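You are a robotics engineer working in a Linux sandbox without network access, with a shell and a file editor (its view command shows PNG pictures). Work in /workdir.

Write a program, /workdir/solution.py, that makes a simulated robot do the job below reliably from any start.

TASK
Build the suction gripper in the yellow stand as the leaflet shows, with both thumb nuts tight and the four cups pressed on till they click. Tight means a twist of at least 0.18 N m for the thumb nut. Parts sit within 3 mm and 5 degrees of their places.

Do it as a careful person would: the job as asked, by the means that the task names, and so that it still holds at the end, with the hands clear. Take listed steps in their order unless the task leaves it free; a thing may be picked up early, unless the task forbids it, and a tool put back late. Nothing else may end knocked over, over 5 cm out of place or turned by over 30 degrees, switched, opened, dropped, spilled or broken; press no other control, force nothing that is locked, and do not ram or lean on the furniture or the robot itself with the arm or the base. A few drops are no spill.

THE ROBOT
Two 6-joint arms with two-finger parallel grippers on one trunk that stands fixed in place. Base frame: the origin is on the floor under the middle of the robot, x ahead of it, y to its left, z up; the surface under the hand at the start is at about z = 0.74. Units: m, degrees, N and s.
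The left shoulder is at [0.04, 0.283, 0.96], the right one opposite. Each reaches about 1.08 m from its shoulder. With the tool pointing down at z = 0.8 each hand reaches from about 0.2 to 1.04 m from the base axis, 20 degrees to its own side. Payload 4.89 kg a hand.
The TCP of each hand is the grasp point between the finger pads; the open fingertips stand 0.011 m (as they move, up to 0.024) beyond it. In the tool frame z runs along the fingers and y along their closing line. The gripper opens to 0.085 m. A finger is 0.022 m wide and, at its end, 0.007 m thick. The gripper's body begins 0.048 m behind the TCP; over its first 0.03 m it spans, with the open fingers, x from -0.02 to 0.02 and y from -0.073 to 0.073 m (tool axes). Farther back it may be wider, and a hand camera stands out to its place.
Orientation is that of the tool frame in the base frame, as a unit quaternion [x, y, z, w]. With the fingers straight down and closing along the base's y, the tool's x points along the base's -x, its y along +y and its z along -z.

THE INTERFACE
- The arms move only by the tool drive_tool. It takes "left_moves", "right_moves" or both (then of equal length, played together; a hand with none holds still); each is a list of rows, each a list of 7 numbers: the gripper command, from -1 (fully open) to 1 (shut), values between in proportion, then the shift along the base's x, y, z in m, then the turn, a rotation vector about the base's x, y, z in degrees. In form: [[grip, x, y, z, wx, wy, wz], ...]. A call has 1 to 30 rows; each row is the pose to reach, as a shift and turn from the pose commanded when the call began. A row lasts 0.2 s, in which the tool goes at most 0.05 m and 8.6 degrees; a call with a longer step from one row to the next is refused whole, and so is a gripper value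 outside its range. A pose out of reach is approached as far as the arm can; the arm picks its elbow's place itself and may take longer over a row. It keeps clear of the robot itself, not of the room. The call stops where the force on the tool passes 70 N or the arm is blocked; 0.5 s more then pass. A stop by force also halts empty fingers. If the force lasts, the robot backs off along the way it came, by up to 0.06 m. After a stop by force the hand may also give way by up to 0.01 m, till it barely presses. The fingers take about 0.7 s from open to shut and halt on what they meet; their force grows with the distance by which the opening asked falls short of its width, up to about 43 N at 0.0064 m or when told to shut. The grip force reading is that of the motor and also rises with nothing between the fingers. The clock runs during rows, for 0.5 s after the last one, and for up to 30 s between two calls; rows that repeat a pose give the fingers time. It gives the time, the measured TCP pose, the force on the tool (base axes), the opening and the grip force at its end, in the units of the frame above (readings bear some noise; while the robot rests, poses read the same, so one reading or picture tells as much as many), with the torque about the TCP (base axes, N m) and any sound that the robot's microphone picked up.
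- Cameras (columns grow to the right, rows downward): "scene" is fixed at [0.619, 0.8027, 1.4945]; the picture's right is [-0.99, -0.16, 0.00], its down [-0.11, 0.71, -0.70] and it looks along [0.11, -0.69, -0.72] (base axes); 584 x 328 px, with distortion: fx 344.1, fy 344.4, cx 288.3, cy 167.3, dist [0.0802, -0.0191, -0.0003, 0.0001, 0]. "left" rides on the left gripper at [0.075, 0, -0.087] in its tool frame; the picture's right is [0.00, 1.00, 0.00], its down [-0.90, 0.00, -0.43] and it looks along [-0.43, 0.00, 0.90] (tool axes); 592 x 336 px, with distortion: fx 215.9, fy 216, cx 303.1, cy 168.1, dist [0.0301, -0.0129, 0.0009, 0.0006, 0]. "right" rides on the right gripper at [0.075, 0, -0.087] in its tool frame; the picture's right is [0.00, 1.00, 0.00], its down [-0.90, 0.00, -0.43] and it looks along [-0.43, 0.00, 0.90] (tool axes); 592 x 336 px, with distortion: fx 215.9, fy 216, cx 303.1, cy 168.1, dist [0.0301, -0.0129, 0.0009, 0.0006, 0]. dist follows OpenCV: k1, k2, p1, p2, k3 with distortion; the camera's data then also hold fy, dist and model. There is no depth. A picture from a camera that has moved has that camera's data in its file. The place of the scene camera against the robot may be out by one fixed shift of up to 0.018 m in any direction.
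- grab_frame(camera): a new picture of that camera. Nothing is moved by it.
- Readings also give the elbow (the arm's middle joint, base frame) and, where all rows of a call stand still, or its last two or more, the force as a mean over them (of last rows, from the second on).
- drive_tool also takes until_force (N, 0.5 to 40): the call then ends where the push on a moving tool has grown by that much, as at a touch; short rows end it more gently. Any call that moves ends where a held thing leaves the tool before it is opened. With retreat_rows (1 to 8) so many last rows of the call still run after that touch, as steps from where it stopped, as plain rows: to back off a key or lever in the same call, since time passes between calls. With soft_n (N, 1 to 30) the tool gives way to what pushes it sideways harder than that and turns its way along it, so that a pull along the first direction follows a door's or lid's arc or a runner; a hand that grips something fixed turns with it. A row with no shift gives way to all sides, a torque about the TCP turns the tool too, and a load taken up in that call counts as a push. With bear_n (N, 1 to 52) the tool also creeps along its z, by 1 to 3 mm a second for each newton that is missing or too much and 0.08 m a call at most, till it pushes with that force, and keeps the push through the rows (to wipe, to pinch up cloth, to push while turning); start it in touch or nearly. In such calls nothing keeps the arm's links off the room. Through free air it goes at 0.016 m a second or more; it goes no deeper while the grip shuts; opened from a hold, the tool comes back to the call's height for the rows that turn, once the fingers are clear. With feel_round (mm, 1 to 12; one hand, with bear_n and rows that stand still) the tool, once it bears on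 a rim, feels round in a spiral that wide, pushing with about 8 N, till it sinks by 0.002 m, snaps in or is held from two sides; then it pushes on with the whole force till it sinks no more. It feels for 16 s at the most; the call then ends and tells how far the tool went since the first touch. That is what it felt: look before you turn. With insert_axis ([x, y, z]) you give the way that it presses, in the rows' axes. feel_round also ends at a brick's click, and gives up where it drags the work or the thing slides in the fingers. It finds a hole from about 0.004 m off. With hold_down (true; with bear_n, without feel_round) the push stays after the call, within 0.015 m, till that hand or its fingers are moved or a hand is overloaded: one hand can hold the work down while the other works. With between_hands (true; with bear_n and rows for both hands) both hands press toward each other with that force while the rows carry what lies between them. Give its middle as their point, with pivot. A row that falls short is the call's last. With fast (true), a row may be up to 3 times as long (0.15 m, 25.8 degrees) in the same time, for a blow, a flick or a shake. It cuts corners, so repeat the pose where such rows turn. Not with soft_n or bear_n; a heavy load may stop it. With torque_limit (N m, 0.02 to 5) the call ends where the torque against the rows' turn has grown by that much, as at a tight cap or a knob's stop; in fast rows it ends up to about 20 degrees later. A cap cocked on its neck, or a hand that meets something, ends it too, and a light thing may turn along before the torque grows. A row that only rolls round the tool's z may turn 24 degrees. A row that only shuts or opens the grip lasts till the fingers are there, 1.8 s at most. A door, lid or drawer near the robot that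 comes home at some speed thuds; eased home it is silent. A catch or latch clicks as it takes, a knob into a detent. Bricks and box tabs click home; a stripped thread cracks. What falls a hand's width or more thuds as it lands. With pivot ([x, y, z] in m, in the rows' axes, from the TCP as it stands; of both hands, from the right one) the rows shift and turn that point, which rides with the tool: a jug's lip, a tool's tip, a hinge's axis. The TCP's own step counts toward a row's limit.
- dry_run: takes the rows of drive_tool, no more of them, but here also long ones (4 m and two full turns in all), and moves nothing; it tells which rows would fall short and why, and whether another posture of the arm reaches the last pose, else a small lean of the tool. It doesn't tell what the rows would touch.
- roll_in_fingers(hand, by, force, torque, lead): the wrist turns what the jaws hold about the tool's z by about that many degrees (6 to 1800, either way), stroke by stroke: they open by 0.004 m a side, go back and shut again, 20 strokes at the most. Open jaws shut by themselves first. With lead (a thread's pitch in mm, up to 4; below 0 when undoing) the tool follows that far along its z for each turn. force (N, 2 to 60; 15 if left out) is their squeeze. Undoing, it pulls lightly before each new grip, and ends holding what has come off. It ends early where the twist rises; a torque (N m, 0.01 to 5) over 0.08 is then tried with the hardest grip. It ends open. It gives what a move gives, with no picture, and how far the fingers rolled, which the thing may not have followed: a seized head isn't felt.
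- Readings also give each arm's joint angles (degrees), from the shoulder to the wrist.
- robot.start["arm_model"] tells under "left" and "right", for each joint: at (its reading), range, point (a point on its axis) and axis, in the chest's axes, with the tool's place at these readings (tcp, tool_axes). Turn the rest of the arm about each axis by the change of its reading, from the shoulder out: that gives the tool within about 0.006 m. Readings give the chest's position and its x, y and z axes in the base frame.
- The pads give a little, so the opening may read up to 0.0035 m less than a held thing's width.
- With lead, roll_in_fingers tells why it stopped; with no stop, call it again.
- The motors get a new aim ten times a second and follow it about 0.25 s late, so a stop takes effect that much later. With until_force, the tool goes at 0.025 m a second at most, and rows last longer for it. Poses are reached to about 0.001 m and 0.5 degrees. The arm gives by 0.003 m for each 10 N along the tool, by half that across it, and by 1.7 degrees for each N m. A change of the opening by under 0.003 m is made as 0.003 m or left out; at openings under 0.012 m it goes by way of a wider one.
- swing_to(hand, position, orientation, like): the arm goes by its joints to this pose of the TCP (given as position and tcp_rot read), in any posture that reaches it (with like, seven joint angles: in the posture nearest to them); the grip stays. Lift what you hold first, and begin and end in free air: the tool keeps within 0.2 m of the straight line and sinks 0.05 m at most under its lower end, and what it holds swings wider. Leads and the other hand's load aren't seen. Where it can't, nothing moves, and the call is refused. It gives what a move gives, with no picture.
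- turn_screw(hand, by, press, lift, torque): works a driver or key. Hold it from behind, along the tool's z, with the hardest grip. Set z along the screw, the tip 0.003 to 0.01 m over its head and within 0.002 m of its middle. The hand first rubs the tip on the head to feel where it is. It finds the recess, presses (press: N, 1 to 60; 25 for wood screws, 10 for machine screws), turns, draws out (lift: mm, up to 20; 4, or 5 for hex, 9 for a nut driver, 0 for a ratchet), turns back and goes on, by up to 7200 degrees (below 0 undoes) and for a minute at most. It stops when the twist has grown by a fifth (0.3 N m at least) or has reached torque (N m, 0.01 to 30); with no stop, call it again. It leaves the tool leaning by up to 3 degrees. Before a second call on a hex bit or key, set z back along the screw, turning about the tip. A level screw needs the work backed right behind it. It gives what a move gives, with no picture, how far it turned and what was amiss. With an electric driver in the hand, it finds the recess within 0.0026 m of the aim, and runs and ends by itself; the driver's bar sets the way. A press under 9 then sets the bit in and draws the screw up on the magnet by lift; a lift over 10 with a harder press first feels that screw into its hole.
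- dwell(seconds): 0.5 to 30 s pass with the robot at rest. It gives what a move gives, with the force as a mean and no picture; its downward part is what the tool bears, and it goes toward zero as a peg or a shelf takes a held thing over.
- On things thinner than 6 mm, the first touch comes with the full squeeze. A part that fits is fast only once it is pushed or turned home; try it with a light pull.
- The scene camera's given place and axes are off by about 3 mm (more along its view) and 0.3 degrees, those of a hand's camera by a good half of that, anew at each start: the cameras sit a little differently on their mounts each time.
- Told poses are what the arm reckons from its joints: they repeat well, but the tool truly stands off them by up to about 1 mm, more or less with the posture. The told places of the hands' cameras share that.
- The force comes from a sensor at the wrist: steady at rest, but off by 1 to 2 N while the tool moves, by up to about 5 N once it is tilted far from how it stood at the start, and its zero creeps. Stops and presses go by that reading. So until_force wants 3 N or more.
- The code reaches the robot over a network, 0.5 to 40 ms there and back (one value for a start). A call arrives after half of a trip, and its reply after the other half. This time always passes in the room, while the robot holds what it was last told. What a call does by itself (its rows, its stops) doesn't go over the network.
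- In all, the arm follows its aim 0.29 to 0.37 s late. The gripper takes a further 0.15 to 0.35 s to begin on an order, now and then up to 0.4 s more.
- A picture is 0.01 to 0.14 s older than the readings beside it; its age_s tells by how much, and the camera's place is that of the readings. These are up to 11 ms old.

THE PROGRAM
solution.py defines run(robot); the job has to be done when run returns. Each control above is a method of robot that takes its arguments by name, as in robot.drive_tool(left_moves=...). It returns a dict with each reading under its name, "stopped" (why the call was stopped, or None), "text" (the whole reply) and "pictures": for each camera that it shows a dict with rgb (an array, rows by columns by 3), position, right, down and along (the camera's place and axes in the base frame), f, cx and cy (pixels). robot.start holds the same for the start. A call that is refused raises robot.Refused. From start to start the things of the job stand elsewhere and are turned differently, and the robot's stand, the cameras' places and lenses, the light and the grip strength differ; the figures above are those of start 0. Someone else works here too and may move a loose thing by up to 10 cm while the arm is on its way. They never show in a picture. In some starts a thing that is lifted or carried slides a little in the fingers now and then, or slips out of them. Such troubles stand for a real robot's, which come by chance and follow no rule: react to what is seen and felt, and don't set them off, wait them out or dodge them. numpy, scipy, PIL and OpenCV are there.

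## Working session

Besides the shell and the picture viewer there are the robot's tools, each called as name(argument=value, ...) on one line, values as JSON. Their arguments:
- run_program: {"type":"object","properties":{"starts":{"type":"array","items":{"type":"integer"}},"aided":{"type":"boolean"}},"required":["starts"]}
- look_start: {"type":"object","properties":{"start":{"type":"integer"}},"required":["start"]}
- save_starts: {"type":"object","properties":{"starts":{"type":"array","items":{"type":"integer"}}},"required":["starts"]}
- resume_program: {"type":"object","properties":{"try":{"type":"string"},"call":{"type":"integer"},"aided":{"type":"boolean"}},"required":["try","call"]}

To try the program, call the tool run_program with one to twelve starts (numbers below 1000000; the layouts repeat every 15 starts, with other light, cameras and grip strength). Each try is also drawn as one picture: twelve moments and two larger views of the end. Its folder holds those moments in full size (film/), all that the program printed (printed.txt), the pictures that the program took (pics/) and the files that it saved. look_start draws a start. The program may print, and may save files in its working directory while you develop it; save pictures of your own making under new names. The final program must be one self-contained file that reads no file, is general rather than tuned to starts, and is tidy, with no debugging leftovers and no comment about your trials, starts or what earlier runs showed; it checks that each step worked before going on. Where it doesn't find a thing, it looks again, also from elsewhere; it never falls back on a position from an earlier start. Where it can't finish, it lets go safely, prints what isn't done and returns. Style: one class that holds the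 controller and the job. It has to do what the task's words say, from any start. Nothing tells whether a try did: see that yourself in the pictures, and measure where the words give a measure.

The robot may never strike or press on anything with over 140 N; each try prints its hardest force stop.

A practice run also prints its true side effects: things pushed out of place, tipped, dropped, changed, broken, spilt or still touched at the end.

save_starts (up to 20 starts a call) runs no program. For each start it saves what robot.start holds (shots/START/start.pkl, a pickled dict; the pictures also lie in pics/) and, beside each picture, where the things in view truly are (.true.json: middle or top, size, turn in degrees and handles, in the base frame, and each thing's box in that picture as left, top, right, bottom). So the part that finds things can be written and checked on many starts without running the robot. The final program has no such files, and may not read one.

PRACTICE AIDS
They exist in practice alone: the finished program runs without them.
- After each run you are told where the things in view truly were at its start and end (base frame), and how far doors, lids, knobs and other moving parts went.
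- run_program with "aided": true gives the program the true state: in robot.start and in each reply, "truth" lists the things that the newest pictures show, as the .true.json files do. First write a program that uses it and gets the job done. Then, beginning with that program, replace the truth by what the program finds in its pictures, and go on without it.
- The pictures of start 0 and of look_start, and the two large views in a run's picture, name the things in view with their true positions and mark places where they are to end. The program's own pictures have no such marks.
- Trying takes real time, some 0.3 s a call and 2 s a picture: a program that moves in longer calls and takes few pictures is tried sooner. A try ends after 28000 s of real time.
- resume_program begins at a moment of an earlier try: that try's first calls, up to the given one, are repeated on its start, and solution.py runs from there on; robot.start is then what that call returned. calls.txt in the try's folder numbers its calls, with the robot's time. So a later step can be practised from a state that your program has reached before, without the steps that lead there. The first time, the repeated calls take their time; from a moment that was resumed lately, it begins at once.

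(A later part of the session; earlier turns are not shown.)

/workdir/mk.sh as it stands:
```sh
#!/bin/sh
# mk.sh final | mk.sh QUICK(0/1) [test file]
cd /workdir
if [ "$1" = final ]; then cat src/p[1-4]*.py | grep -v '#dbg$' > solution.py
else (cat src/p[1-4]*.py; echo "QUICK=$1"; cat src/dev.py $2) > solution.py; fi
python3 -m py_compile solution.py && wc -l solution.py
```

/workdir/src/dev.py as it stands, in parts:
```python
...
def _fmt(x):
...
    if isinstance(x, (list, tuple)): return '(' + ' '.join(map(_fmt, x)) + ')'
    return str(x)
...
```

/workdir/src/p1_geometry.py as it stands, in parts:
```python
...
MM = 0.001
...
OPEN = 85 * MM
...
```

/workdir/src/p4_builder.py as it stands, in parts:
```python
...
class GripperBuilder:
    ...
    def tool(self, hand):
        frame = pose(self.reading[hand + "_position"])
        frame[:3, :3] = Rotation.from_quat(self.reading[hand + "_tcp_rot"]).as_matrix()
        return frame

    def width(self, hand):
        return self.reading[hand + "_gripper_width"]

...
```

```bash
cd /workdir && cat src/p4_builder.py
```

```text
# ---------------------------------------------------------------- the robot at work

# Poses (x, y, z, yaw, tilt) from which the hand cameras overlook the table, and where an idle hand waits.
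OVERLOOK = {"left": [(0.715, 0.45, 0.953, 0, 0), (0.88, 0.45, 0.984, 0, 20), (0.86, 0.132, 0.987, -10, 22), (0.715, 0.15, 0.953, 0, 0)],
            "right": [(0.715, -0.3, 0.953, 0, 0), (0.88, -0.3, 0.984, 0, 20), (0.86, -0.062, 0.987, 10, 22), (0.715, -0.08, 0.953, 0, 0)]}
PARKED = {hand: (0.58, 0.45 * side, 1.05, 0, 0) for hand, side in SIDE.items()}
HINT, LIKELY, SURE = 0.07, 0.25, 0.45
HOME = 2.5 * MM
NUT_TORQUE, NUT_PITCH, NUT_THREAD = 0.25, 1.0, 8 * MM


class Stuck(Exception):
    """The job can't be taken any further."""


class GripperBuilder:
    """Moves the arms, keeps track of the things on the table and works through the leaflet."""

    def __init__(self, robot):
        self.robot, self.reading = robot, robot.start
        self.opening = dict.fromkeys(SIDE, OPEN)
        self.mount = dict.fromkeys(SIDE, CAMERA_PLACE)
        self.table_colour = {}
        self.parked, self.bumps, self.holding = set(), 0, None
        self.things, self.built = [], []
        self.top = np.ones(CELLS.shape[:2], bool)
        self.ground = height_map([]) + 0.1

    # -------------------------------------------------------- moving

    def tool(self, hand):
        frame = pose(self.reading[hand + "_position"])
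        frame[:3, :3] = Rotation.from_quat(self.reading[hand + "_tcp_rot"]).as_matrix()
        return frame

    def width(self, hand):
        return self.reading[hand + "_gripper_width"]

    def drive(self, hand, frames, **options):
        """Runs the tool through these poses; returns why it was stopped, or None."""
        grip = float(np.clip(1 - 2 * self.opening[hand] / OPEN, -1, 1))
        for first in range(0, len(frames), 22):
            here = self.tool(hand)
            rows = [[grip, *(frame - here)[:3, 3].tolist(), *turn_between(here, frame).tolist()] for frame in frames[first:first + 22]]
            self.reading = self.robot.drive_tool(**{hand + "_moves": rows}, **options)
            stopped = self.reading["stopped"]
            if stopped:
                if not options: self.note('STOPPED', stopped[14:90], self.tool(hand)[:3, 3], self.reading[hand + "_ft_force"]) #dbg
                self.bumps += not options and "left the tool" not in stopped
                if self.bumps > 2:
                    raise Stuck("the arm keeps meeting something")
                return stopped
        return None

    def follow(self, hand, states, **options):
        return self.drive(hand, [pose_of(state) for state in [*states, states[-1]]], **options)

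    def line(self, hand, goal, pace=0.02, **options):
        return self.follow(hand, between(state_of(hand, self.tool(hand)), state_of(hand, goal), pace), **options)

    def rise(self, hand, height=HOVER):
        return self.line(hand, raised(self.tool(hand), height))

    def settle(self, hand, goal):
        """Brings the tool to the pose exactly.  The arm ignores tiny moves, so each correction starts with a hop."""
        stopped = self.line(hand, goal)
        for _ in range(2):
            if not stopped and apart(self.tool(hand), goal) > 0.3 * MM:
                stopped = self.line(hand, raised(goal, 6 * MM)) or self.line(hand, goal)
        return stopped

    def jaws(self, hand, opening):
        self.opening[hand] = opening
        self.drive(hand, [self.tool(hand)])

    def park(self, hand):
        self.parked, self.opening[hand] = set(SIDE), OPEN
        self.travel(hand, pose_of(PARKED[hand]))

    def travel(self, hand, goal, load=None):
        """Takes the hand, with the part that it holds, over everything to the pose; the other hand keeps away."""
        for other in set(SIDE) - {hand} - self.parked:
            self.park(other)
        self.parked = set(SIDE) - {hand}
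        points = np.vstack([hand_points(round(width, 3))[0] for width in (self.width(hand), self.opening[hand])])
        if load:
            points = np.vstack([points, apply(load.held, filled(load.kind.solids, 10 * MM))])
        return self.follow(hand, route(hand, self.tool(hand), goal, points, self.heights(load), 0.03 if load else 0.04))

    # -------------------------------------------------------- looking

    def known(self, kind=None):
        return [thing for thing in self.things if thing.frame is not None and (kind is None or thing.kind is kind)]

    def heights(self, without=None):
        return height_map([thing for thing in self.known() if thing is not without], self.ground)

    def look(self, hand):
        picture = self.robot.grab_frame(camera=hand)["pictures"][hand]
        view = make_view(picture, self.tool(hand)[:3, 3], self.width(hand), self.mount[hand])
        if hand in self.table_colour:
            balance(view, self.table_colour[hand])
        self.saw(hand, picture, view) #dbg
        return view

    def overlook(self):
        """Views of the whole table.  The first ones also tell each camera's colours and its true place."""
        views = []
        for hand, states in OVERLOOK.items():
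            self.opening[hand], own = OPEN, []
            for state in states:
                self.travel(hand, pose_of(state))
                own.append(self.look(hand))
            if hand not in self.table_colour:
                self.table_colour[hand] = table_colour(own)
                for view in own:
                    balance(view, self.table_colour[hand])
                self.mount[hand] = true_mount(own, self.width(hand))
                for view in own:
                    view.place = apply(view.tool, self.mount[hand])
            views += own
        return views

    def inspect(self, place, distance):
        """Views of a place from two sides."""
        hand = min(SIDE, key=lambda hand: arm_posture(hand, tool_pose(place)).stretch)
        self.opening[hand], views = OPEN, []
        for yaw in (-50, 50):
            tool = viewpoint(hand, place, yaw, distance)
            points = apply(tool, hand_points(OPEN)[0])
            self.travel(hand, raised(tool, max((self.heights()[cell_of(points)] - points[:, 2]).max() + 20 * MM, 0)))
            views.append(self.look(hand))
        return views

    def find(self, views, kind, allowed, fallen=False):
        """(likeness, pose) of what may be things of this kind that aren't known yet, the likeliest first."""
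        taken, found = [middle(kind, thing.frame) for thing in self.known(kind)], []
        for score, frame in sightings(views, kind, allowed, height_map(self.known()), taken, fallen):
            if score > HINT and is_new(kind, frame, taken):
                if score > 0.2: self.note('  found', kind.name, score, middle(kind, frame), lean(frame)) #dbg
                taken.append(middle(kind, frame))
                found.append((score, frame))
        return found

    def spot(self, part, views, allowed, fallen=True):
        """Tries to find the part in these views, with a closer look at each place where they only hint at it."""
        enough = SURE if part.kind.round else LIKELY
        for score, frame in self.find(views, part.kind, allowed & (self.ground < TABLE + 0.09), fallen)[:3]:
            if score < enough + 0.1:
                place = middle(part.kind, frame)
                closer = self.inspect(place, 0.16 + part.kind.size[0] / 2)
                score, frame = (self.find(closer, part.kind, within(place, 0.03), fallen) + [(0, None)])[0]
            if score > enough - 0.1:
                part.frame = frame
                self.note('spotted', part.kind.name, score, middle(part.kind, frame), lean(frame)) #dbg
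                return True
        return False

    def search(self, part, place):
        """Looks for a part round a place, then over the whole table, then patch by patch from close up."""
        part.frame, place = None, np.r_[place[:2], TABLE]
        self.note('SEARCH', part.kind.name, place) #dbg
        if self.spot(part, self.inspect(place, 0.25), self.top & within(place, 0.18)) or self.spot(part, self.overlook(), self.top):
            return
        patches = CELLS[44::64, 32::64][self.top[44::64, 32::64]]
        for patch in sorted(patches, key=lambda patch: np.linalg.norm(patch - place[:2])):
            if self.spot(part, self.inspect(np.r_[patch, TABLE], 0.2), self.top & within(patch, 0.13)):
                return
        raise Stuck("no " + part.kind.name + " is to be seen")

    def survey(self):
        """Finds the stand and all the parts, and maps what else is in the way."""
        views = self.overlook()
        self.top = table_top(views)
        stand = Record(kind=STAND, frame=None)
        self.things.append(stand)
        self.built.append(stand)
        stand.frame = next((frame for score, frame in self.find(views, STAND, self.top) if score > LIKELY), None)
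        if stand.frame is None:
            self.search(stand, CELLS[self.top].mean(axis=0))
        self.top = grown(self.top, 2) & within(stand.frame[:3, 3], 0.55)
        for kind, count in sorted([(BLOCK, 1)] + [(step.kind, len(step.seats)) for step in LEAFLET], key=lambda pair: pair[0].round):
            frames = [frame for score, frame in self.find(views, kind, self.top) if score > (SURE if kind.round else LIKELY)]
            self.things += [Record(kind=kind, frame=frame) for frame in (frames + [None] * count)[:count]]
        self.things += [Record(kind=REST, frame=raised(gasket.frame, -REST.height)) for gasket in self.known(GASKET)]
        self.ground = surroundings(views, self.known(), stand.frame)
        close = self.inspect(stand.frame[:3, 3], 0.2)
        stand.frame = fit(close, STAND, stand.frame, freedom((3, 3, 0), (0, 0, 1.5)), (5, 3))
        for part in self.things:
            if part.frame is None and part.kind.handles:
                if not (self.spot(part, close, within(stand.frame[:3, 3], 0.13), False) or self.spot(part, views, self.top, False)):
                    self.search(part, stand.frame[:3, 3])
        self.ground = surroundings(views, self.known(), stand.frame)

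    # -------------------------------------------------------- handling

    def holds(self, move):
        return move.grip.width - move.grip.squeeze + MM < self.width(move.hand) < move.grip.width + 4 * MM

    def pick(self, part, move):
        """Has a last look at the part and grasps it; if it isn't where it was thought to be, finds it again."""
        hand, grip, kind = move.hand, move.grip, part.kind
        self.opening[hand] = grip.width + 14 * MM
        self.travel(hand, raised(move.pick, HOVER))
        view = self.look(hand)
        frame = fit([view], kind, part.frame, resting_ways(kind, part.frame, 6))
        self.note('hover', likeness([view], kind, frame), (frame - part.frame)[:2, 3] / MM, turn_between(part.frame, frame)[2]); self.shot('hover', view, kind, frame) #dbg
        if likeness([view], kind, frame) > LIKELY:
            part.frame, goal = frame, frame @ inverse(move.held)
            if apart(goal, move.pick) > 5 * MM:
                return False
            self.line(hand, raised(goal, HOVER - 8 * MM))
            if not self.line(hand, goal, 5 * MM, until_force=8):
                self.jaws(hand, grip.width - grip.squeeze)
                self.note('grip', self.width(hand) / MM, self.reading[hand + "_gripper_force"], (self.tool(hand) - goal)[:3, 3] / MM) #dbg
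                if self.holds(move):
                    view = self.look(hand)
                    across = view.tool[:3, 1]
                    frame = shifted(frame, across * ((view.tool - goal)[:3, 3] @ across))
                    part.frame = fit([view], kind, frame, freedom((2, 0, 0), axes=np.c_[np.cross(across, UP), across, UP]), (4, 3))
                    part.held, self.holding = inverse(view.tool) @ part.frame, move
                    self.note('held', likeness([view], kind, part.frame), (part.held - move.held)[:3, 3] / MM); self.shot('held', view, kind, part.frame) #dbg
                    return True
            else: self.note('BLOCKED', (self.tool(hand) - goal)[:3, 3] / MM) #dbg
            self.let_go(move)
        self.search(part, middle(kind, part.frame))
        return False

    def let_go(self, move):
        self.jaws(move.hand, max(move.grip.width + 8 * MM, self.opening[move.hand]))
        self.holding = None
        self.rise(move.hand)

    def carry(self, part, move, target, height):
        """Brings the part this high over its target and sees how it now sits in the fingers.
        Returns the tool pose that would put it there, or None if it was lost."""
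        hand, kind = move.hand, part.kind
        if self.travel(hand, raised(target @ inverse(part.held), height), part) or not self.holds(move):
            self.note('LOST', kind.name, self.width(hand) / MM, 'thud' in self.reading["text"]) #dbg
            return None
        view = self.look(hand)
        frame = fit([view], kind, view.tool @ part.held, freedom((0, 0, 5)) if kind.round else freedom((3, 3, 5), (3, 3, 5)), (8, 6, 4, 3))
        self.note('in hand', likeness([view], kind, frame), (frame - view.tool @ part.held)[:3, 3] / MM, turn_between(view.tool @ part.held, frame)); self.shot('inhand', view, kind, frame) #dbg
        part.held = inverse(view.tool) @ frame
        return target @ inverse(part.held)

    def put_down(self, part, move, target):
        """Sets the held part down at the target; if it was lost on the way, finds it again."""
        hand = move.hand
        goal = self.carry(part, move, target, HOVER)
        if goal is not None and not self.line(hand, raised(goal, HOVER - 6 * MM)):
            self.line(hand, raised(goal, 12 * MM), 5 * MM, until_force=3) or self.line(hand, raised(goal, -3 * MM), 1.5 * MM, until_force=3)
            self.note('put down', (self.tool(hand) - goal)[:3, 3] / MM) #dbg
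        arrived = goal is not None and self.holds(move) and abs((self.tool(hand) - goal)[2, 3]) < 8 * MM
        place = middle(part.kind, self.tool(hand) @ part.held)
        self.let_go(move)
        part.frame = target
        if not arrived:
            self.search(part, place)

    def set_aside(self, part, seat):
        """Moves a part to a free spot; False if there is no way to."""
        move = plan_move(part.kind, part.frame, self.heights(part), self.top, seat)
        self.note('PLAN aside', part.kind.name, self.brief(move)) #dbg
        if move and self.pick(part, move):
            self.put_down(part, move, move.put @ move.held)
        return bool(move)

    # -------------------------------------------------------- fitting the parts

    def sight(self, step, host, move):
        """Aims the move by a look at the host from where the hand will be with the part."""
        self.opening[move.hand] = OPEN
        self.travel(move.hand, raised(move.put, step.entry + 12 * MM))
        below = self.built[:[id(thing) for thing in self.built].index(id(host)) + 1]
        others = [Record(kind=getattr(thing, "showing", thing.kind), frame=thing.frame) for thing in self.known()
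                  if thing.kind.handles and all(thing is not other for other in below)]
        view = masked(self.look(move.hand), others)
        frame = fit([view], host.kind, host.frame, freedom((3, 3, 1), (0.5, 0.5, 1.5)), (5, 3))
        seat, change = (move.put @ move.held)[:3, 3], frame @ inverse(host.frame)
        self.note('sight', likeness([view], host.kind, frame), (apply(change, seat) - seat) / MM, turn_between(host.frame, frame)); self.shot('sight', view, host.kind, frame) #dbg
        change = pose((*apply(change, seat)[:2], seat[2]), (0, 0, heading(change))) @ pose(-seat)
        host.frame, move.put = change @ host.frame, change @ move.put

    def press(self, step, move, goal):
        """Presses the held part down to the tool pose, feeling round for the way in if it meets a rim."""
        hand = move.hand

        def home():
            if step.kind is CUP:
                return "snap" in self.reading["text"]
            return (self.tool(hand) - goal)[2, 3] < step.slack

        self.line(hand, raised(goal, -6 * MM - step.force * 0.3 * MM), 2 * MM, until_force=step.force)
        self.note('pressed', (self.tool(hand) - goal)[:3, 3] / MM, self.reading[hand + "_ft_force"], home()) #dbg
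        if not home() and self.holds(move):
            self.drive(hand, [self.tool(hand)] * 4, bear_n=max(step.force + 4, 9), feel_round=4, insert_axis=[0, 0, -1])
            self.note('FELT', (self.tool(hand) - goal)[:3, 3] / MM, self.reading[hand + "_ft_force"], home(), (self.reading["stopped"] or '')[28:70]) #dbg
        return home() and self.holds(move)

    def tighten(self, part, move):
        """Takes the nut, which sits on its stud, squarely by the head and runs it down until it is tight."""
        hand = move.hand
        goal = raised(self.tool(hand), (self.tool(hand) @ (part.held - move.held))[2, 3])
        self.jaws(hand, move.grip.width + 8 * MM)
        self.line(hand, goal, 2 * MM, until_force=8)
        for _ in range(5):
            if self.quick: self.reading = self.robot.roll_in_fingers(hand=hand, by=200, force=20, torque=0.25, lead=1.0); return True #dbg
            self.reading = self.robot.roll_in_fingers(hand=hand, by=1800, force=20, torque=NUT_TORQUE, lead=NUT_PITCH)
            self.note('rolled', self.reading["stopped"], (self.tool(hand) - goal)[:3, 3] / MM) #dbg
            if self.reading["stopped"]:
                return "torque asked" in self.reading["stopped"]
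        return False

    def sits(self, part, step, target, views):
        """Whether the views show the part upright in or over its seat; if so, that becomes its pose."""
        kind = step.showing
        ways = freedom((0.4, 0.4, 4)) if kind.round else freedom((2, 2, 3), (0, 0, 1))
        frames = [fit(views, kind, raised(target, share * step.entry), ways, (5, 3)) for share in (0, 0.5, 1)]
        score, frame = max(((likeness(views, kind, frame), frame) for frame in frames), key=lambda pair: pair[0])
        self.note('sits', score, (frame - target)[:3, 3] / MM); self.shot('sits', views[0], kind, frame) #dbg
        part.frame = frame if score > LIKELY else part.frame
        return score > LIKELY

    def insert(self, part, step, move):
        """Puts the held part into its seat and checks that it is home."""
        hand, kind, target = move.hand, part.kind, move.put @ move.held
        if apart(part.frame, target) < 1.5 * MM and upright(part.frame) and (part.frame - target)[2, 3] < step.entry:
            goal = raised(self.tool(hand), (target - part.frame)[2, 3])
        else:
            goal = self.carry(part, move, target, step.entry + 22 * MM)
            if goal is not None and self.settle(hand, raised(goal, step.entry + 5 * MM)):
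                goal = None
        fast = goal is not None and self.press(step, move, goal)
        if goal is not None and not fast and self.holds(move):
            self.put_down(part, move, part.frame)
            return False
        if fast and kind is NUT:
            fast = self.tighten(part, move)
        place = middle(kind, self.tool(hand) @ part.held)
        self.let_go(move)
        near = np.linalg.norm((place - target[:3, 3])[:2]) < 0.04
        if not (near and (self.sits(part, step, target, [self.look(hand)]) or self.sits(part, step, target, self.inspect(target[:3, 3], 0.17)))):
            self.search(part, place)
        if self.quick and kind is NUT and fast: part.frame = target #dbg
        home = np.linalg.norm((part.frame - target)[:3, 3]) < (HOME + 2 * MM if fast else HOME) and upright(part.frame)
        return home and (fast or kind not in (NUT, CUP))

    def loose(self, kind=None):
        return [thing for thing in self.known(kind) if thing.kind.handles and all(thing is not other for other in self.built)]

    def install(self, step, seat):
        """Gets one more part of the step's kind into this seat."""
        host = self.known(step.host)[0]
        for _ in range(20):
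            target = host.frame @ seat
            parts = sorted(self.loose(step.kind), key=lambda part: (part.frame[2, 3] < TABLE + 0.03, -part.frame[1, 3]))
            part, move = next(((part, move) for part in parts
                               for move in [plan_move(part.kind, part.frame, self.heights(part), self.top, target, step)] if move), (parts[0], None))
            self.note('PLAN', step.kind.name, self.brief(move)) #dbg
            if not move:
                neighbours = [other for other in self.loose() if other is not part and apart(other.frame, part.frame) < 0.13]
                if not any(self.set_aside(other, target) for other in sorted(neighbours, key=lambda other: apart(other.frame, part.frame))):
                    raise Stuck("the hand can't get at the " + step.kind.name)
            elif not move.final:
                if self.pick(part, move):
                    self.put_down(part, move, move.put @ move.held)
            else:
                self.sight(step, host, move)
                if self.pick(part, move) and self.insert(part, step, move):
                    part.frame = raised(part.frame, (target - part.frame)[2, 3]) if not part.kind.round else host.frame @ seat
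                    part.showing = step.showing
                    self.built.append(part)
                    return
        raise Stuck("the " + step.kind.name + " won't go home")

    # -------------------------------------------------------- the job

    def clear_stand(self):
        """Takes small parts out of the housing's place."""
        stand = self.known(STAND)[0].frame
        for _ in range(12):
            strays = [part for part in self.loose() if part.kind.round
                      and np.all(np.abs(apply(inverse(stand), middle(part.kind, part.frame))[:2]) < (0.1, 0.04))]
            if not strays:
                return
            if not any(self.set_aside(part, stand) for part in strays):
                break
        raise Stuck("the stand can't be cleared")

    def build(self):
        self.survey()
        self.clear_stand()
        for step in LEAFLET:
            host = self.known(step.host)[0]
            for seat in sorted(step.seats, key=lambda seat: -(host.frame @ seat)[1, 3]):
                self.install(step, seat)

    def finish(self):
        """Sets down whatever is still held and takes both hands clear."""
        self.bumps = 0
        if self.holding:
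            self.line(self.holding.hand, raised(self.tool(self.holding.hand), -0.3), 5 * MM, until_force=4)
            self.let_go(self.holding)
        for hand in set(SIDE) - self.parked:
            self.park(hand)

    def work(self):
        for task in (self.build, self.finish):
            try:
                task()
            except (Stuck, self.robot.Refused) as reason:
                print("Stopped:", reason)
        for step in LEAFLET:
            missing = len(step.seats) - sum(part.kind is step.kind for part in self.built)
            if missing:
                print(f"Not done: {missing} x {step.kind.name}")


def run(robot):
    GripperBuilder(robot).work()
```

```bash
cd /workdir && cat src/dev.py && cat sm.py && cat ov.py && cat lg.sh
```

```text
import pickle, time, traceback
def _fmt(x):
    if isinstance(x, (float, np.floating)): return '%.4g' % x if abs(x) >= 10 else '%.2f' % x
    if isinstance(x, np.ndarray): return '[' + ' '.join(('%.3f' if 0.7 < x.ravel()[-1] < 1.1 and 0.55 < x.ravel()[0] < 1.2 else '%.1f') % v for v in x.ravel()) + ']'
    if isinstance(x, (list, tuple)): return '(' + ' '.join(map(_fmt, x)) + ')'
    return str(x)
class Dev(GripperBuilder):
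    quick = QUICK
    def __init__(self, robot):
        super().__init__(robot); self.log = open('log.txt', 'w'); self.n = 0; self.shots = []; self.pics = []
    def note(self, *a):
        self.log.write('%5.0f ' % self.reading['time_s'] + ' '.join(map(_fmt, a)) + '\n'); self.log.flush()
    def saw(self, hand, picture, view):
        self.pics.append(dict({k: v for k, v in picture.items() if k != 'rgb'}, png=cv2.imencode('.png', picture['rgb'])[1], hand=hand, p=self.reading[hand + '_position'], w=self.width(hand), t=self.reading['time_s'],
                              things=[(t.kind.name, t.frame, any(t is b for b in self.built)) for t in self.things]))
        view.n = len(self.pics) - 1
    def brief(self, move):
        if not move: return None
        f = lambda s: '(%.3f %.3f %.3f %.0f %.0f)' % tuple(s)
        return '%s %s %.1f %s>%s' % ('final' if move.final else 'stage', move.hand, move.score, f(state_of(move.hand, move.pick)), f(state_of(move.hand, move.put)))
    def shot(self, tag, view, kind, frame):
        e = np.vstack([outline(view, kind, frame), marked_edges(view, kind, frame)]); u = project(view, e[:, :3])
        self.shots.append(dict(tag=tag, n=view.n, kind=kind.name, frame=frame, u=np.float32(u[sample(view.open, u) > 0.5]), t=self.reading['time_s']))
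    def dump(self):
        pickle.dump(dict(pics=self.pics, shots=self.shots, mount=self.mount, table=self.table_colour, top=self.top, ground=self.ground), open('dev.pkl', 'wb'))
def run(robot):
    b = Dev(robot)
    try: (TEST if 'TEST' in globals() else Dev.work)(b)
    except Exception: print(traceback.format_exc()[-700:]); b.note(traceback.format_exc())
    b.dump()
"""sm.py START... : one line per insertion"""
import sys,glob,re
for s in sys.argv[1:]:
    d=s if '/' in s else sorted(glob.glob(f'/workdir/runs/*_start{s}'))[-1]; print(d); line=''
    for l in open(d+'/log.txt'):
        m=re.match(r'\s*(\d+) +(.*)',l)
        if not m: print(l.rstrip()[:150]); continue
        t,r=m.groups(); w=r.split()
        if w[0] in('found','grip','held'): continue
        if w[0]=='PLAN':
            print(line); mm=re.match(r'PLAN (.*) (final|stage) (\w)\w+ \S+ \(.* (\S+) (\S+)\)>\(.* (\S+) (\S+)\)',r)
            line=t+' '+('%s %s %s/%s'%(mm[1][:10],mm[3].upper() if mm[2]=='final' else mm[3],mm[6],mm[7]) if mm else r)
        elif w[0]=='hover': line+=' |hov '+w[1]
        elif w[0]=='sight': line+=' |si '+' '.join(w[1:5])
        elif w[0]=='in': line+=' |ih '+w[2]+' '+(w[5][:-1] if w[3]=='[0.0' and w[4]=='0.0' else ' '.join(w[3:]))
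        elif w[0]=='pressed': line+=' |pr '+' '.join(w[1:4])
        elif w[0]=='FELT': line+=' |FELT '+' '.join(w[1:4])+('' if 'True' in r else ' NO')
        elif w[0]=='rolled': line+=' |roll '+('tight ' if 'torque asked' in r else '' if 'None' in r else r[7:60])+w[-1][:-1]
        else: line+=' |'+r[:70]
    print(line)
"""ov.py START|RUNDIR t0 t1 [tags] : overlays of the fits logged between these times"""
from lib import *
import sys
def load(s):
    d=s if '/' in str(s) else sorted(glob.glob(f'runs/*_start{s}'))[-1]
    return pickle.load(open(d+'/dev.pkl','rb'))
def view(d,n):
    p=dict(d['pics'][n]); p['rgb']=cv2.imdecode(p['png'],1); v=make_view(p,p['p'],p['w'],d['mount'][p['hand']]); balance(v,d['table'][p['hand']]); v.hand=p['hand']; return v
def tile(d,sh,size=240):
    v=view(d,sh['n']); u=sh['u']; im=np.clip(255*(v.rgb*np.float32([0.43,0.51,0.57]))**0.65,0,255).astype(np.uint8)
    if not len(u): return cv2.resize(im,(size,size))
    c=(u.min(0)+u.max(0))/2; half=int(max(np.ptp(u,axis=0).max()/2+10,30)); x0,y0=int(c[0])-half,int(c[1])-half; s=size/2/half
    crop=cv2.resize(cv2.warpAffine(im,np.float32([[1,0,-x0],[0,1,-y0]]),(2*half,2*half)),(size,size),interpolation=cv2.INTER_CUBIC)
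    for q in (u-[x0,y0]+0.5)*s-0.5: cv2.circle(crop,(int(q[0]*16),int(q[1]*16)),12 if s>2 else 5,(255,0,255),-1,cv2.LINE_AA,4)
    return crop
if __name__=='__main__':
    d=load(sys.argv[1]); S=[s for s in d['shots'] if float(sys.argv[2])<=s['t']<=float(sys.argv[3]) and (len(sys.argv)<5 or s['tag'] in sys.argv[4].split(','))]
    cols=6 if len(S)>8 else 4 if len(S)>3 else len(S)
    grid([tile(d,s,min(1440//cols,480)) for s in S[:24]],'pics/a.png',cols,flip=False,labels=['%.0f %s %s'%(s['t'],s['tag'],s['kind']) for s in S])
#!/bin/sh
# lg.sh START [grep pattern]: log of the newest run of this start
d=$(ls -d /workdir/runs/*_start$1 | tail -1); echo $d; if [ -n "$2" ]; then grep -E "$2" $d/log.txt; else cat $d/log.txt; fi
```

```bash
cd /workdir && ls runs | tail -8 && sed -n 296,330p runs/017_start2/calls.txt | cut -c1-250; python3 sm.py 2 3 | cut -c1-220
```

```text
015_start2
015_start3
016_start4
016_start5
017_start13
017_start2
017_start3
017_start6
296 481.8 s drive_tool
297 484.2 s drive_tool
298 485.2 s drive_tool
299 486.6 s drive_tool
300 486.6 s grab_frame
301 490.2 s drive_tool
302 494.3 s drive_tool
303 494.3 s grab_frame
304 497.5 s drive_tool
305 497.5 s grab_frame
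306 498.6 s drive_tool
307 501.0 s drive_tool
308 503.2 s drive_tool
309 503.2 s grab_frame
310 506.3 s drive_tool
311 506.3 s grab_frame
312 507.4 s drive_tool
313 512.4 s drive_tool
314 529.2 s drive_tool
315 532.5 s drive_tool
316 532.5 s grab_frame
317 533.6 s drive_tool
318 535.6 s drive_tool
319 538.2 s drive_tool
320 539.5 s drive_tool
321 540.9 s drive_tool
322 543.5 s drive_tool
323 543.5 s grab_frame
324 545.9 s drive_tool
325 545.9 s grab_frame
326 547.0 s drive_tool
327 549.6 s drive_tool
328 551.6 s drive_tool
329 551.6 s grab_frame
330 554.8 s drive_tool
/workdir/runs/017_start2
 |spotted strainer 0.79 [1.042 -0.291 0.751] 0.00
76 housing l 16/10 |hov 0.58 |ih 0.73 [1.0 0.3 -1.5] [-0.1 -0.3 0.2] |put down [-0.0 -0.2 -0.9]
99 housing L -90/0 |si 0.87 [-0.4 0.5 -0.2] |hov 0.75 |ih 0.75 [-0.2 0.0 -1.0] [0.1 0.6 0.0] |pr [0.4 -0.7 -1.1] |sits 0.54 [-0.0 0.4 0.4]
125 silencer l -15/35 |hov 0.83 |ih 0.75 0.0 |put down [-0.7 0.5 0.1]
145 silencer L -15/0 |si 0.58 [0.9 -0.8 -1.0] |hov 0.85 |ih 0.61 -1.2 |pr [-0.2 0.1 -1.3] |sits 0.50 [-0.2 -0.1 3.5]
170 cartridge R 75/10 |si 0.85 [0.0 0.5 -0.4] |hov 0.83 |ih 0.51 -0.1 |pr [-0.0 0.1 0.1] |sits 0.75 [0.2 -0.1 1.4]
204 cartridge R 90/0 |si 0.71 [-0.1 -0.1 -0.4] |hov 0.83 |ih 0.35 0.8 |pr [-0.3 0.2 0.6] |sits 0.77 [-0.3 -0.3 2.4]
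230 gasket L -90/0 |si 0.65 [-0.9 0.5 0.1] |hov 0.78 |ih 0.75 [-0.1 -0.2 -0.9] [0.6 -0.3 0.0] |pr [-0.3 0.5 32.6] |FELT [-0.6 -1.2 2.4] |sits 0.67 [-0.5 -0.4 -0.2]
266 cup bar L -90/0 |si 0.65 [0.0 0.0 0.4] |hov 0.72 |ih 0.64 [-0.2 0.2 -0.7] [-0.3 0.9 0.1] |pr [0.4 -0.5 -0.7] |sits 0.35 [-0.4 -1.2 -1.5]
290 thumb nut L -14/0 |si 0.71 [1.0 0.6 -0.6] |hov 0.85 |ih 0.71 -0.4 |pr [0.2 0.3 5.6] |sits 0.85 [0.4 0.1 5.1]
336 thumb nut R 16/0 |si 0.67 [-0.2 0.3 -0.0] |hov 0.91 |ih 0.83 -0.2 |pr [-0.5 -0.7 5.6] |sits 0.92 [-0.2 -0.6 4.9]
381 strainer L -89/-20 |si 0.33 [-0.2 -0.3 -0.4] |hov 0.86 |ih 0.45 -1.7 |pr [-0.3 -0.0 -1.3] |sits 0.27 [-0.1 -0.1 1.2]
407 strainer L -90/0 |si 0.33 [-0.1 -0.3 -0.7] |hov 0.80 |ih 0.38 -0.3 |pr [-0.3 0.3 -0.3] |sits 0.54 [-0.3 0.0 -1.8]
430 strainer R 91/0 |si 0.33 [0.3 1.3 -0.3] |hov 0.87 |ih 0.46 0.1 |pr [0.4 -0.4 0.3] |sits 0.57 [0.2 -0.1 -0.7]
458 strainer R -90/20 |si 0.44 [-0.4 -2.0 -0.9] |hov 0.77 |ih 0.62 0.1 |pr [0.6 0.0 0.2] |sits 0.58 [0.3 0.0 -0.3]
487 cup L -74/0 |si 0.52 [0.5 0.7 -0.2] |hov 0.87 |ih 0.38 -0.7 |pr [1.0 0.0 -2.0] |FELT [-0.2 -1.4 -1.7] NO |ih 0.80 2.5 |put down [0.5 -0.1 0.1]
541 cup L -74/0 |si 0.53 [-0.5 -1.0 -0.0] |hov 0.86 |ih 0.39 -0.9 |pr [1.0 -0.0 -1.9] |sits 0.69 [1.0 0.0 0.2]
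569 cup L -74/0 |si 0.54 [0.2 -0.6 -1.0] |hov 0.86 |ih 0.41 -1.2 |pr [-0.0 0.0 -1.7] |sits 0.80 [0.4 0.0 -1.5]
593 cup R 91/0 |si 0.27 [0.4 1.4 -0.5] |hov 0.81 |ih 0.18 -0.7 |pr [0.6 0.3 -9.5] |sits 0.76 [-0.3 0.0 -0.2]
625 cup R 75/0 |si 0.45 [-0.2 -0.3 -0.3] |hov 0.82 |ih 0.32 -0.3 |pr [0.4 -0.5 -1.1] |sits 0.79 [0.3 -0.2 0.7]
/workdir/runs/017_start3
 |spotted thumb nut 0.85 [0.685 0.193 0.754] 0.00 |spotted strainer 0.41 [0.844 0.030 0.759] 0.00 |spotted strainer 0.82 [0.782 -0.245 0.751] 0.00
69 aside stra l -15/0 |hov 0.30 |ih 0.32 0.1 |put down [0.2 -0.5 0.4]
92 housing L -90/0 |si 0.82 [0.1 0.1 -0.6] |hov 0.63 |ih 0.72 [0.3 0.1 -0.3] [0.1 -0.3 -0.0] |pr [0.0 0.1 -0.2] |sits 0.60 [-0.0 1.1 0.7]
119 silencer L -15/0 |si 0.62 [-0.1 -1.1 -0.2] |hov 0.79 |ih 0.57 -1.3 |pr [-0.1 0.1 -1.2] |sits 0.66 [-0.2 0.3 -0.3]
140 cartridge R 75/10 |si 0.70 [0.5 0.4 -0.6] |hov 0.88 |ih 0.52 0.1 |pr [0.1 0.3 0.0] |sits 0.82 [-0.1 -0.0 1.5]
172 cartridge R 90/0 |si 0.56 [0.2 -0.2 -0.6] |hov 0.83 |ih 0.31 0.9 |pr [0.3 0.4 0.9] |sits 0.81 [-0.0 -0.3 2.7]
195 gasket L -90/0 |si 0.52 [-0.7 1.2 0.9] |hov 0.80 |ih 0.79 [0.0 -0.1 -1.4] [0.7 -1.0 -0.0] |pr [0.5 -0.6 32.2] |FELT [-0.1 -0.6 2.3] |sits 0.74 [0.2 0.1 0.0]
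229 cup bar L -90/0 |si 0.71 [0.0 -0.1 0.5] |hov 0.69 |ih 0.59 [-0.2 0.7 -0.2] [-0.1 1.1 0.1] |pr [0.4 -0.0 -0.0] |sits 0.38 [-0.3 -0.9 -0.7]
253 thumb nut L -1/0 |si 0.66 [0.5 0.2 -0.5] |hov 0.84 |ih 0.84 -0.2 |pr [-0.4 -0.6 6.1] |sits 0.93 [-0.2 -0.5 3.7]
294 thumb nut R 29/0 |si 0.76 [0.9 0.6 -0.9] |hov 0.87 |ih 0.78 -0.1 |pr [0.4 -0.9 5.7] |sits 0.89 [0.2 -0.9 4.9]
339 strainer L -91/0 |si 0.25 [-1.5 -0.1 0.3] |hov 0.86 |ih 0.41 0.6 |pr [0.1 -0.5 0.8] |sits 0.58 [-0.2 -0.0 2.0]
368 strainer R 90/10 |si 0.29 [0.4 -0.4 0.1] |hov 0.79 |ih 0.33 0.9 |pr [-0.5 0.3 0.9] |sits 0.63 [-0.4 -0.0 0.9]
397 strainer R 89/10 |si 0.24 [0.5 1.0 -0.6] |hov 0.73 |ih 0.40 0.4 |pr [-0.0 -0.2 0.6] |sits 0.57 [0.0 -0.0 -1.3]
416 strainer R 89/0 |si 0.23 [0.6 -0.8 0.1] |hov 0.78 |ih 0.49 0.5 |pr [-0.3 0.1 0.5] |sits 0.56 [-0.1 0.0 1.3]
436 cup R 74/20 |si 0.54 [-1.3 -0.4 -0.4] |hov 0.91 |ih 0.43 -0.1 |pr [1.2 -0.1 3.0] |sits 0.70 [-0.1 0.2 0.9]
463 cup L -76/10 |si 0.55 [0.0 1.4 0.3] |hov 0.91 |ih 0.44 -0.3 |pr [1.2 0.5 1.4] |FELT [0.5 -0.9 -6.1] |sits 0.71 [-0.3 -0.3 1.1]
497 cup R 75/0 |si 0.52 [1.0 -0.2 -0.8] |hov 0.90 |STOPPED  10 (right hand): the held thing left the tool; the commanded  |LOST cup 26.8 False |SEARCH cup [0.789 -0.086 0.740] |spotted cup 0.86 [0.760 -0.099 0.758] 84
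526 cup r 30/25 |hov 0.83 |ih 0.25 1.7 |put down [0.3 -0.3 3.6]
552 cup R 75/0 |si 0.53 [-0.3 -0.0 -0.8] |hov 0.93 |ih 0.27 -0.4 |pr [2.9 -0.5 -1.2] |FELT [3.1 2.3 -7.6] NO |ih 0.12 6.2 |put down [0.1 0.3 -1.1]
593 cup R 75/0 |si 0.51 [-0.7 0.0 -0.9] |hov 0.92
598 cup R 74/0 |si 0.52 [0.2 -0.3 -0.7] |hov 0.95 |ih 0.28 -0.6 |pr [1.3 -0.5 -3.1] |sits 0.77 [-0.2 -0.0 0.2]
623 cup R 59/20 |si 0.69 [0.2 -0.1 -0.7] |hov 0.00 |SEARCH cup [1.018 -0.223 0.740] |spotted cup 0.81 [0.996 -0.304 0.760] 0.00
634 cup R -76/10 |si 0.60 [0.1 -0.0 -0.4] |hov 0.90 |ih 0.39 -0.0 |pr [0.1 -0.6 -0.9] |sits 0.69 [0.1 -0.2 0.3]
```

```bash
cd /workdir && ls runs/017_start2 runs/017_start2/film start0 start0/pics; cat e9.py | head -60; cat runs/017_start2/printed.txt | head -30
```

```text
runs/017_start2:
calls.txt
dev.pkl
film
film.png
log.txt
pics
printed.txt
solution.py

runs/017_start2/film:
00_0s.png
01_28s.png
02_65s.png
03_93s.png
04_123s.png
05_153s.png
06_205s.png
07_263s.png
08_333s.png
09_422s.png
10_558s.png
11_656s.png

start0:
pics

start0/pics:
000_left.json
000_left.png
000_right.json
000_right.png
000_scene.json
000_scene.png
STANDS={}
def run(robot):
    y=Y(robot); data=[]; h='left'
    S=np.array(STANDS[round(robot.start['left_position'][0],2),round(robot.start['left_position'][1],2)])
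    def snap(h,tag):
        r=robot.grab_frame(camera=h); p=dict(r['pictures'][h])
        p.update(hand=h,tag=tag,p=y.last[h+'_position'],q=y.last[h+'_tcp_rot'],w=y.last[h+'_gripper_width'],cp=y.p[h].copy(),cq=y.R[h].as_quat(),joints=y.last[h+'_joint angles'])
        data.append(p)
    y.go('right',[0.6,-0.4,1.05])
    for z,yaws in ((0.90,(0,60,120)),(0.835,(120,60,0,-60,-120)),(0.90,(-120,-60))):
        for yaw in yaws:
            y.go(h,[S[0]-0.02,S[1],z],ori(yaw),w=0.085,settle=3); snap(h,'spin')
    y.go(h,[S[0]-0.02,S[1],0.86],ori(0,30),settle=3); snap(h,'tilt')
    y.go(h,[S[0]-0.02,S[1],0.86],ori(-90,30),settle=3); snap(h,'tilt')
    for w,R in ((0.085,ori(-90)),(0.03,ori(-90))):
        y.go(h,[S[0]-0.02,S[1],0.835],R,w=w,settle=3); snap(h,'w')
    for w in (0.013,0.03,0.06):
      for k in range(1):
        y.go(h,[S[0],S[1],0.748+tip(w)+0.006],ori(-90),w=w,settle=4)
        y.down(h,0.012,F=3,step=0.001); y.still(h,3); l=y.last
        print('touch',w,l[h+'_position'],l[h+'_ft_force'],l[h+'_gripper_width'],'plate z %.4f'%(l[h+'_position'][2]-tip(w)))
        data.append(dict(tag='touch',w=l[h+'_gripper_width'],p=l[h+'_position'],F=l[h+'_ft_force'])); snap(h,'touched'); y.by(h,[0,0,0.01])
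    pickle.dump(data,open('data.pkl','wb'))
```

```bash
cd /workdir && mkdir -p tests && cat > tests/cup1.py <<'EOF'
def TEST(b):
    h='left'; r=b.robot; g=1-2*0.028/OPEN
    t0=b.tool(h); print(t0[:3,3], b.width(h), b.reading[h+'_gripper_force'])
    def go(dz,n=3,**o):
        b.reading=r.drive_tool(left_moves=[[g,0,0,dz*MM,0,0,0]]*n,**o); R=b.reading
        print(_fmt((b.tool(h)-t0)[:3,3]/MM),_fmt(np.array(R[h+'_ft_force'])),_fmt(np.array(R[h+'_ft_torque'])*100),'%.1f %.0f'%(b.width(h)/MM,R[h+'_gripper_force']),'SNAP' if 'snap' in R['text'] else '', R['stopped'] or '')
    go(-12)
    for k in range(16): go(-2)
EOF
./mk.sh 1 tests/cup1.py
```

```text
1291 solution.py
```

resume_program(try="017_start2", call=312)

```text
start 2: the program ran to its end; ended at 528 s after 17 calls; force stops 0; side effects: grip cup is still touched; picture: runs/018_start2/film.png
truly, at the start (base frame, m): ejector housing middle [0.948, 0.313, 0.777], turned -74.0 degrees; ejector cartridge middle [0.692, -0.26, 0.759], turned -122.0 degrees; ejector cartridge middle [0.797, -0.244, 0.759], turned 44.0 degrees; silencer middle [1.013, -0.002, 0.759], turned -12.0 degrees; gasket middle [0.808, 0.263, 0.756], turned -99.0 degrees; cup bar middle [0.713, 0.042, 0.756], turned -90.0 degrees; bronze strainer middle [0.944, 0.033, 0.75], turned -40.0 degrees; bronze strainer middle [1.042, -0.291, 0.75], turned -93.0 degrees; bronze strainer middle [0.765, -0.079, 0.75], turned -51.0 degrees; bronze strainer middle [0.915, -0.148, 0.75], turned -104.0 degrees; thumb nut middle [0.669, 0.272, 0.753], turned 6.0 degrees; thumb nut middle [0.724, 0.201, 0.753], turned 23.0 degrees; bellows cup middle [0.78, -0.39, 0.76], turned 55.0 degrees; bellows cup middle [0.775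, 0.0, 0.76], turned 87.0 degrees; bellows cup middle [0.641, 0.055, 0.76], turned -176.0 degrees; bellows cup middle [0.786, -0.185, 0.76], turned 84.0 degrees
truly, at the end (base frame, m): ejector housing middle [0.85, 0.01, 0.789], turned -90.0 degrees; ejector cartridge middle [0.849, -0.024, 0.787], turned -60.0 degrees; ejector cartridge middle [0.85, 0.044, 0.787], turned 74.0 degrees; gasket middle [0.849, 0.01, 0.794], turned -90.0 degrees; cup bar middle [0.849, 0.01, 0.814], turned -90.0 degrees; bronze strainer middle [0.849, -0.091, 0.833], turned 174.0 degrees; bronze strainer middle [0.849, 0.044, 0.831], turned -112.0 degrees; bronze strainer middle [0.849, -0.023, 0.832], turned -104.0 degrees; thumb nut middle [0.85, 0.078, 0.833], turned 165.0 degrees; thumb nut middle [0.85, -0.058, 0.833], turned 167.0 degrees; bellows cup middle [0.78, -0.39, 0.76], turned 55.0 degrees; bellows cup middle [0.775, 0.0, 0.76], turned 87.0 degrees; bellows cup middle [0.849, 0.113, 0.838], turned 172.0 degrees; bellows cup middle [0.786, -0.185, 0.76], turned 84.0 degrees; gasket rest middle [0.809, 0.263, 0.747], turned -99.0 degrees; leaflet middle [1.179, 0.019, 0.873], turned -87.0 degrees
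[0.8489 0.1112 0.8854] 0.0326 21.1
[0.1 0.3 -11.5] [0.9 -0.2 0.2] [1.0 16.0 0.0] 32.6 21  
[0.2 0.1 -13.5] [0.6 0.1 0.0] [-3.0 10.0 -1.0] 32.6 21  
[0.2 0.1 -15.5] [0.8 -0.5 0.3] [8.0 12.0 0.0] 32.6 21  
[0.2 0.1 -17.7] [0.600 -0.800 0.800] [12.0 11.0 1.0] 32.6 21  
[0.0 0.2 -19.4] [0.7 -0.5 0.2] [6.0 12.0 1.0] 32.6 21  
[0.0 0.1 -21.1] [-0.2 -0.9 2.4] [9.0 10.0 -1.0] 32.6 21  
[0.0 0.0 -21.2] [-0.4 -0.5 6.0] [10.0 13.0 -1.0] 32.6 21  
[0.2 -0.1 -21.3] [-0.6 -0.7 8.0] [9.0 12.0 -2.0] 32.6 21  
[0.8 -0.4 -21.4] [-0.4 -1.0 10.6] [7.0 11.0 -2.0] 32.6 21  
[-0.1 0.0 -28.3] [1.4 -0.5 3.4] [6.0 8.0 2.0] 38.1 42  
[0.1 0.0 -28.6] [0.1 -0.5 6.7] [4.0 9.0 1.0] 38.4 44  
[0.2 0.1 -28.9] [1.2 -0.6 10.3] [9.0 12.0 2.0] 38.4 45  
[0.4 0.3 -29.1] [-0.7 0.1 13.3] [7.0 15.0 1.0] 38.4 45  
[0.8 0.2 -29.5] [0.5 -0.5 16.1] [12.0 17.0 1.0] 38.4 45  
[0.3 0.9 -30.0] [-1.4 0.8 17.8] [3.0 12.0 -6.0] 38.4 44 SNAP 
[0.6 0.7 -30.0] [-2.8 2.4 20.5] [8.0 15.0 -6.0] 38.4 45  
[0.5 1.0 -30.2] [-1.5 2.6 23.4] [4.0 16.0 -5.0] 38.4 45
```

```bash
cd /workdir && cat > tests/cup1.py <<'EOF'
def TEST(b):
    h='left'; r=b.robot; G=[0.028]
    t0=b.tool(h); print(t0[:3,3], b.width(h), b.reading[h+'_gripper_force'])
    def go(dz,n=3,dx=0,dy=0,**o):
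        b.reading=r.drive_tool(left_moves=[[1-2*G[0]/OPEN,dx*MM,dy*MM,dz*MM,0,0,0]]*n,**o); R=b.reading
        print(_fmt((b.tool(h)-t0)[:3,3]/MM),_fmt(np.array(R[h+'_ft_force'])),'%.1f %.0f'%(b.width(h)/MM,R[h+'_gripper_force']),'SNAP' if 'snap' in R['text'] else '', R['stopped'] or '')
    for w in (0.031,0.0345):
        G[0]=w; go(0,5)
    go(-16)
    for k in range(8): go(-2)
    G[0]=0.028; go(0,5)
    for k in range(8): go(-2)
EOF
./mk.sh 1 tests/cup1.py
```

```text
1295 solution.py
```

resume_program(try="017_start2", call=312)

```text
start 2: the program ran to its end; ended at 533 s after 20 calls; force stops 1, the hardest at 72 N; side effects: grip cup is still touched; picture: runs/019_start2/film.png
truly, at the start (base frame, m): ejector housing middle [0.948, 0.313, 0.777], turned -74.0 degrees; ejector cartridge middle [0.692, -0.26, 0.759], turned -122.0 degrees; ejector cartridge middle [0.797, -0.244, 0.759], turned 44.0 degrees; silencer middle [1.013, -0.002, 0.759], turned -12.0 degrees; gasket middle [0.808, 0.263, 0.756], turned -99.0 degrees; cup bar middle [0.713, 0.042, 0.756], turned -90.0 degrees; bronze strainer middle [0.944, 0.033, 0.75], turned -40.0 degrees; bronze strainer middle [1.042, -0.291, 0.75], turned -93.0 degrees; bronze strainer middle [0.765, -0.079, 0.75], turned -51.0 degrees; bronze strainer middle [0.915, -0.148, 0.75], turned -104.0 degrees; thumb nut middle [0.669, 0.272, 0.753], turned 6.0 degrees; thumb nut middle [0.724, 0.201, 0.753], turned 23.0 degrees; bellows cup middle [0.78, -0.39, 0.76], turned 55.0 degrees; bellows cup middle [0.775, 0.0, 0.76], turned 87.0 degrees; bellows cup middle [0.641, 0.055, 0.76], turned -176.0 degrees; bellows cup middle [0.786, -0.185, 0.76], turned 84.0 degrees
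truly, at the end (base frame, m): ejector housing middle [0.85, 0.01, 0.789], turned -90.0 degrees; gasket middle [0.85, 0.01, 0.794], turned -91.0 degrees; cup bar middle [0.85, 0.01, 0.813], turned -91.0 degrees; bronze strainer middle [0.852, 0.112, 0.83], turned 34.0 degrees; bronze strainer middle [0.848, -0.093, 0.833], turned 176.0 degrees; bronze strainer middle [0.85, 0.043, 0.831], turned -112.0 degrees; bronze strainer middle [0.85, -0.024, 0.832], turned -105.0 degrees; thumb nut middle [0.85, 0.078, 0.833], turned 164.0 degrees; thumb nut middle [0.85, -0.058, 0.833], turned 167.0 degrees; bellows cup middle [0.78, -0.39, 0.76], turned 55.0 degrees; bellows cup middle [0.775, 0.0, 0.76], turned 87.0 degrees; bellows cup middle [0.852, 0.112, 0.839], turned 172.0 degrees; bellows cup middle [0.786, -0.185, 0.76], turned 84.0 degrees; gasket rest middle [0.809, 0.263, 0.747], turned -99.0 degrees; leaflet middle [1.179, 0.019, 0.873], turned -87.0 degrees; white parts block middle [0.89, -0.265, 0.749], turned -90.0 degrees
[0.8489 0.1112 0.8854] 0.0326 21.1
[0.0 0.1 0.0] [0.1 -0.1 0.1] 33.9 11  
[0.0 0.1 0.0] [-0.1 -0.1 0.2] 34.6 0  
[0.4 0.6 -4.6] [-2.6 2.6 19.8] 35.2 3 SNAP 
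[0.5 0.5 -4.9] [-3.7 3.8 23.3] 35.2 4  
[0.6 0.7 -5.1] [-3.6 3.1 26.8] 35.5 5  
[0.6 0.8 -5.3] [-2.3 3.4 29.8] 35.8 7  
[0.7 0.8 -5.4] [-1.9 3.5 31.6] 36.5 8  
[0.9 0.8 -5.6] [-2.7 3.3 34.8] 36.8 9  
[1.2 0.8 -5.6] [-2.7 3.4 38.5] 36.8 11  
[1.4 0.7 -5.7] [-3.8 3.8 42.0] 37.1 12  
[1.1 0.7 -5.9] [-2.4 3.0 44.8] 37.8 14  
[1.5 0.7 -4.8] [-5.2 3.9 47.9] 30.7 14  
[1.4 0.8 -4.9] [-3.6 3.6 50.3] 30.7 13  
[1.7 0.8 -4.9] [-6.4 4.8 54.2] 30.7 12  
[1.6 0.9 -4.9] [-4.8 4.3 57.3] 30.4 12  
[1.7 0.9 -5.0] [-5.3 4.2 60.7] 30.7 12  
[1.6 1.0 -5.0] [-6.2 4.5 64.2] 30.7 14  
[1.5 1.0 -5.1] [-7.3 4.6 67.6] 31.4 15  
[2.3 -0.1 -3.4] [-4.5 -2.8 8.3] 28.5 3  stopped in row 3 (left hand): the force on the tool passed its limit at 72 N (the readings are from after the stop); the commanded pose is now the measured one
[2.4 0.1 -3.4] [-2.7 -2.2 8.9] 28.5 2
```

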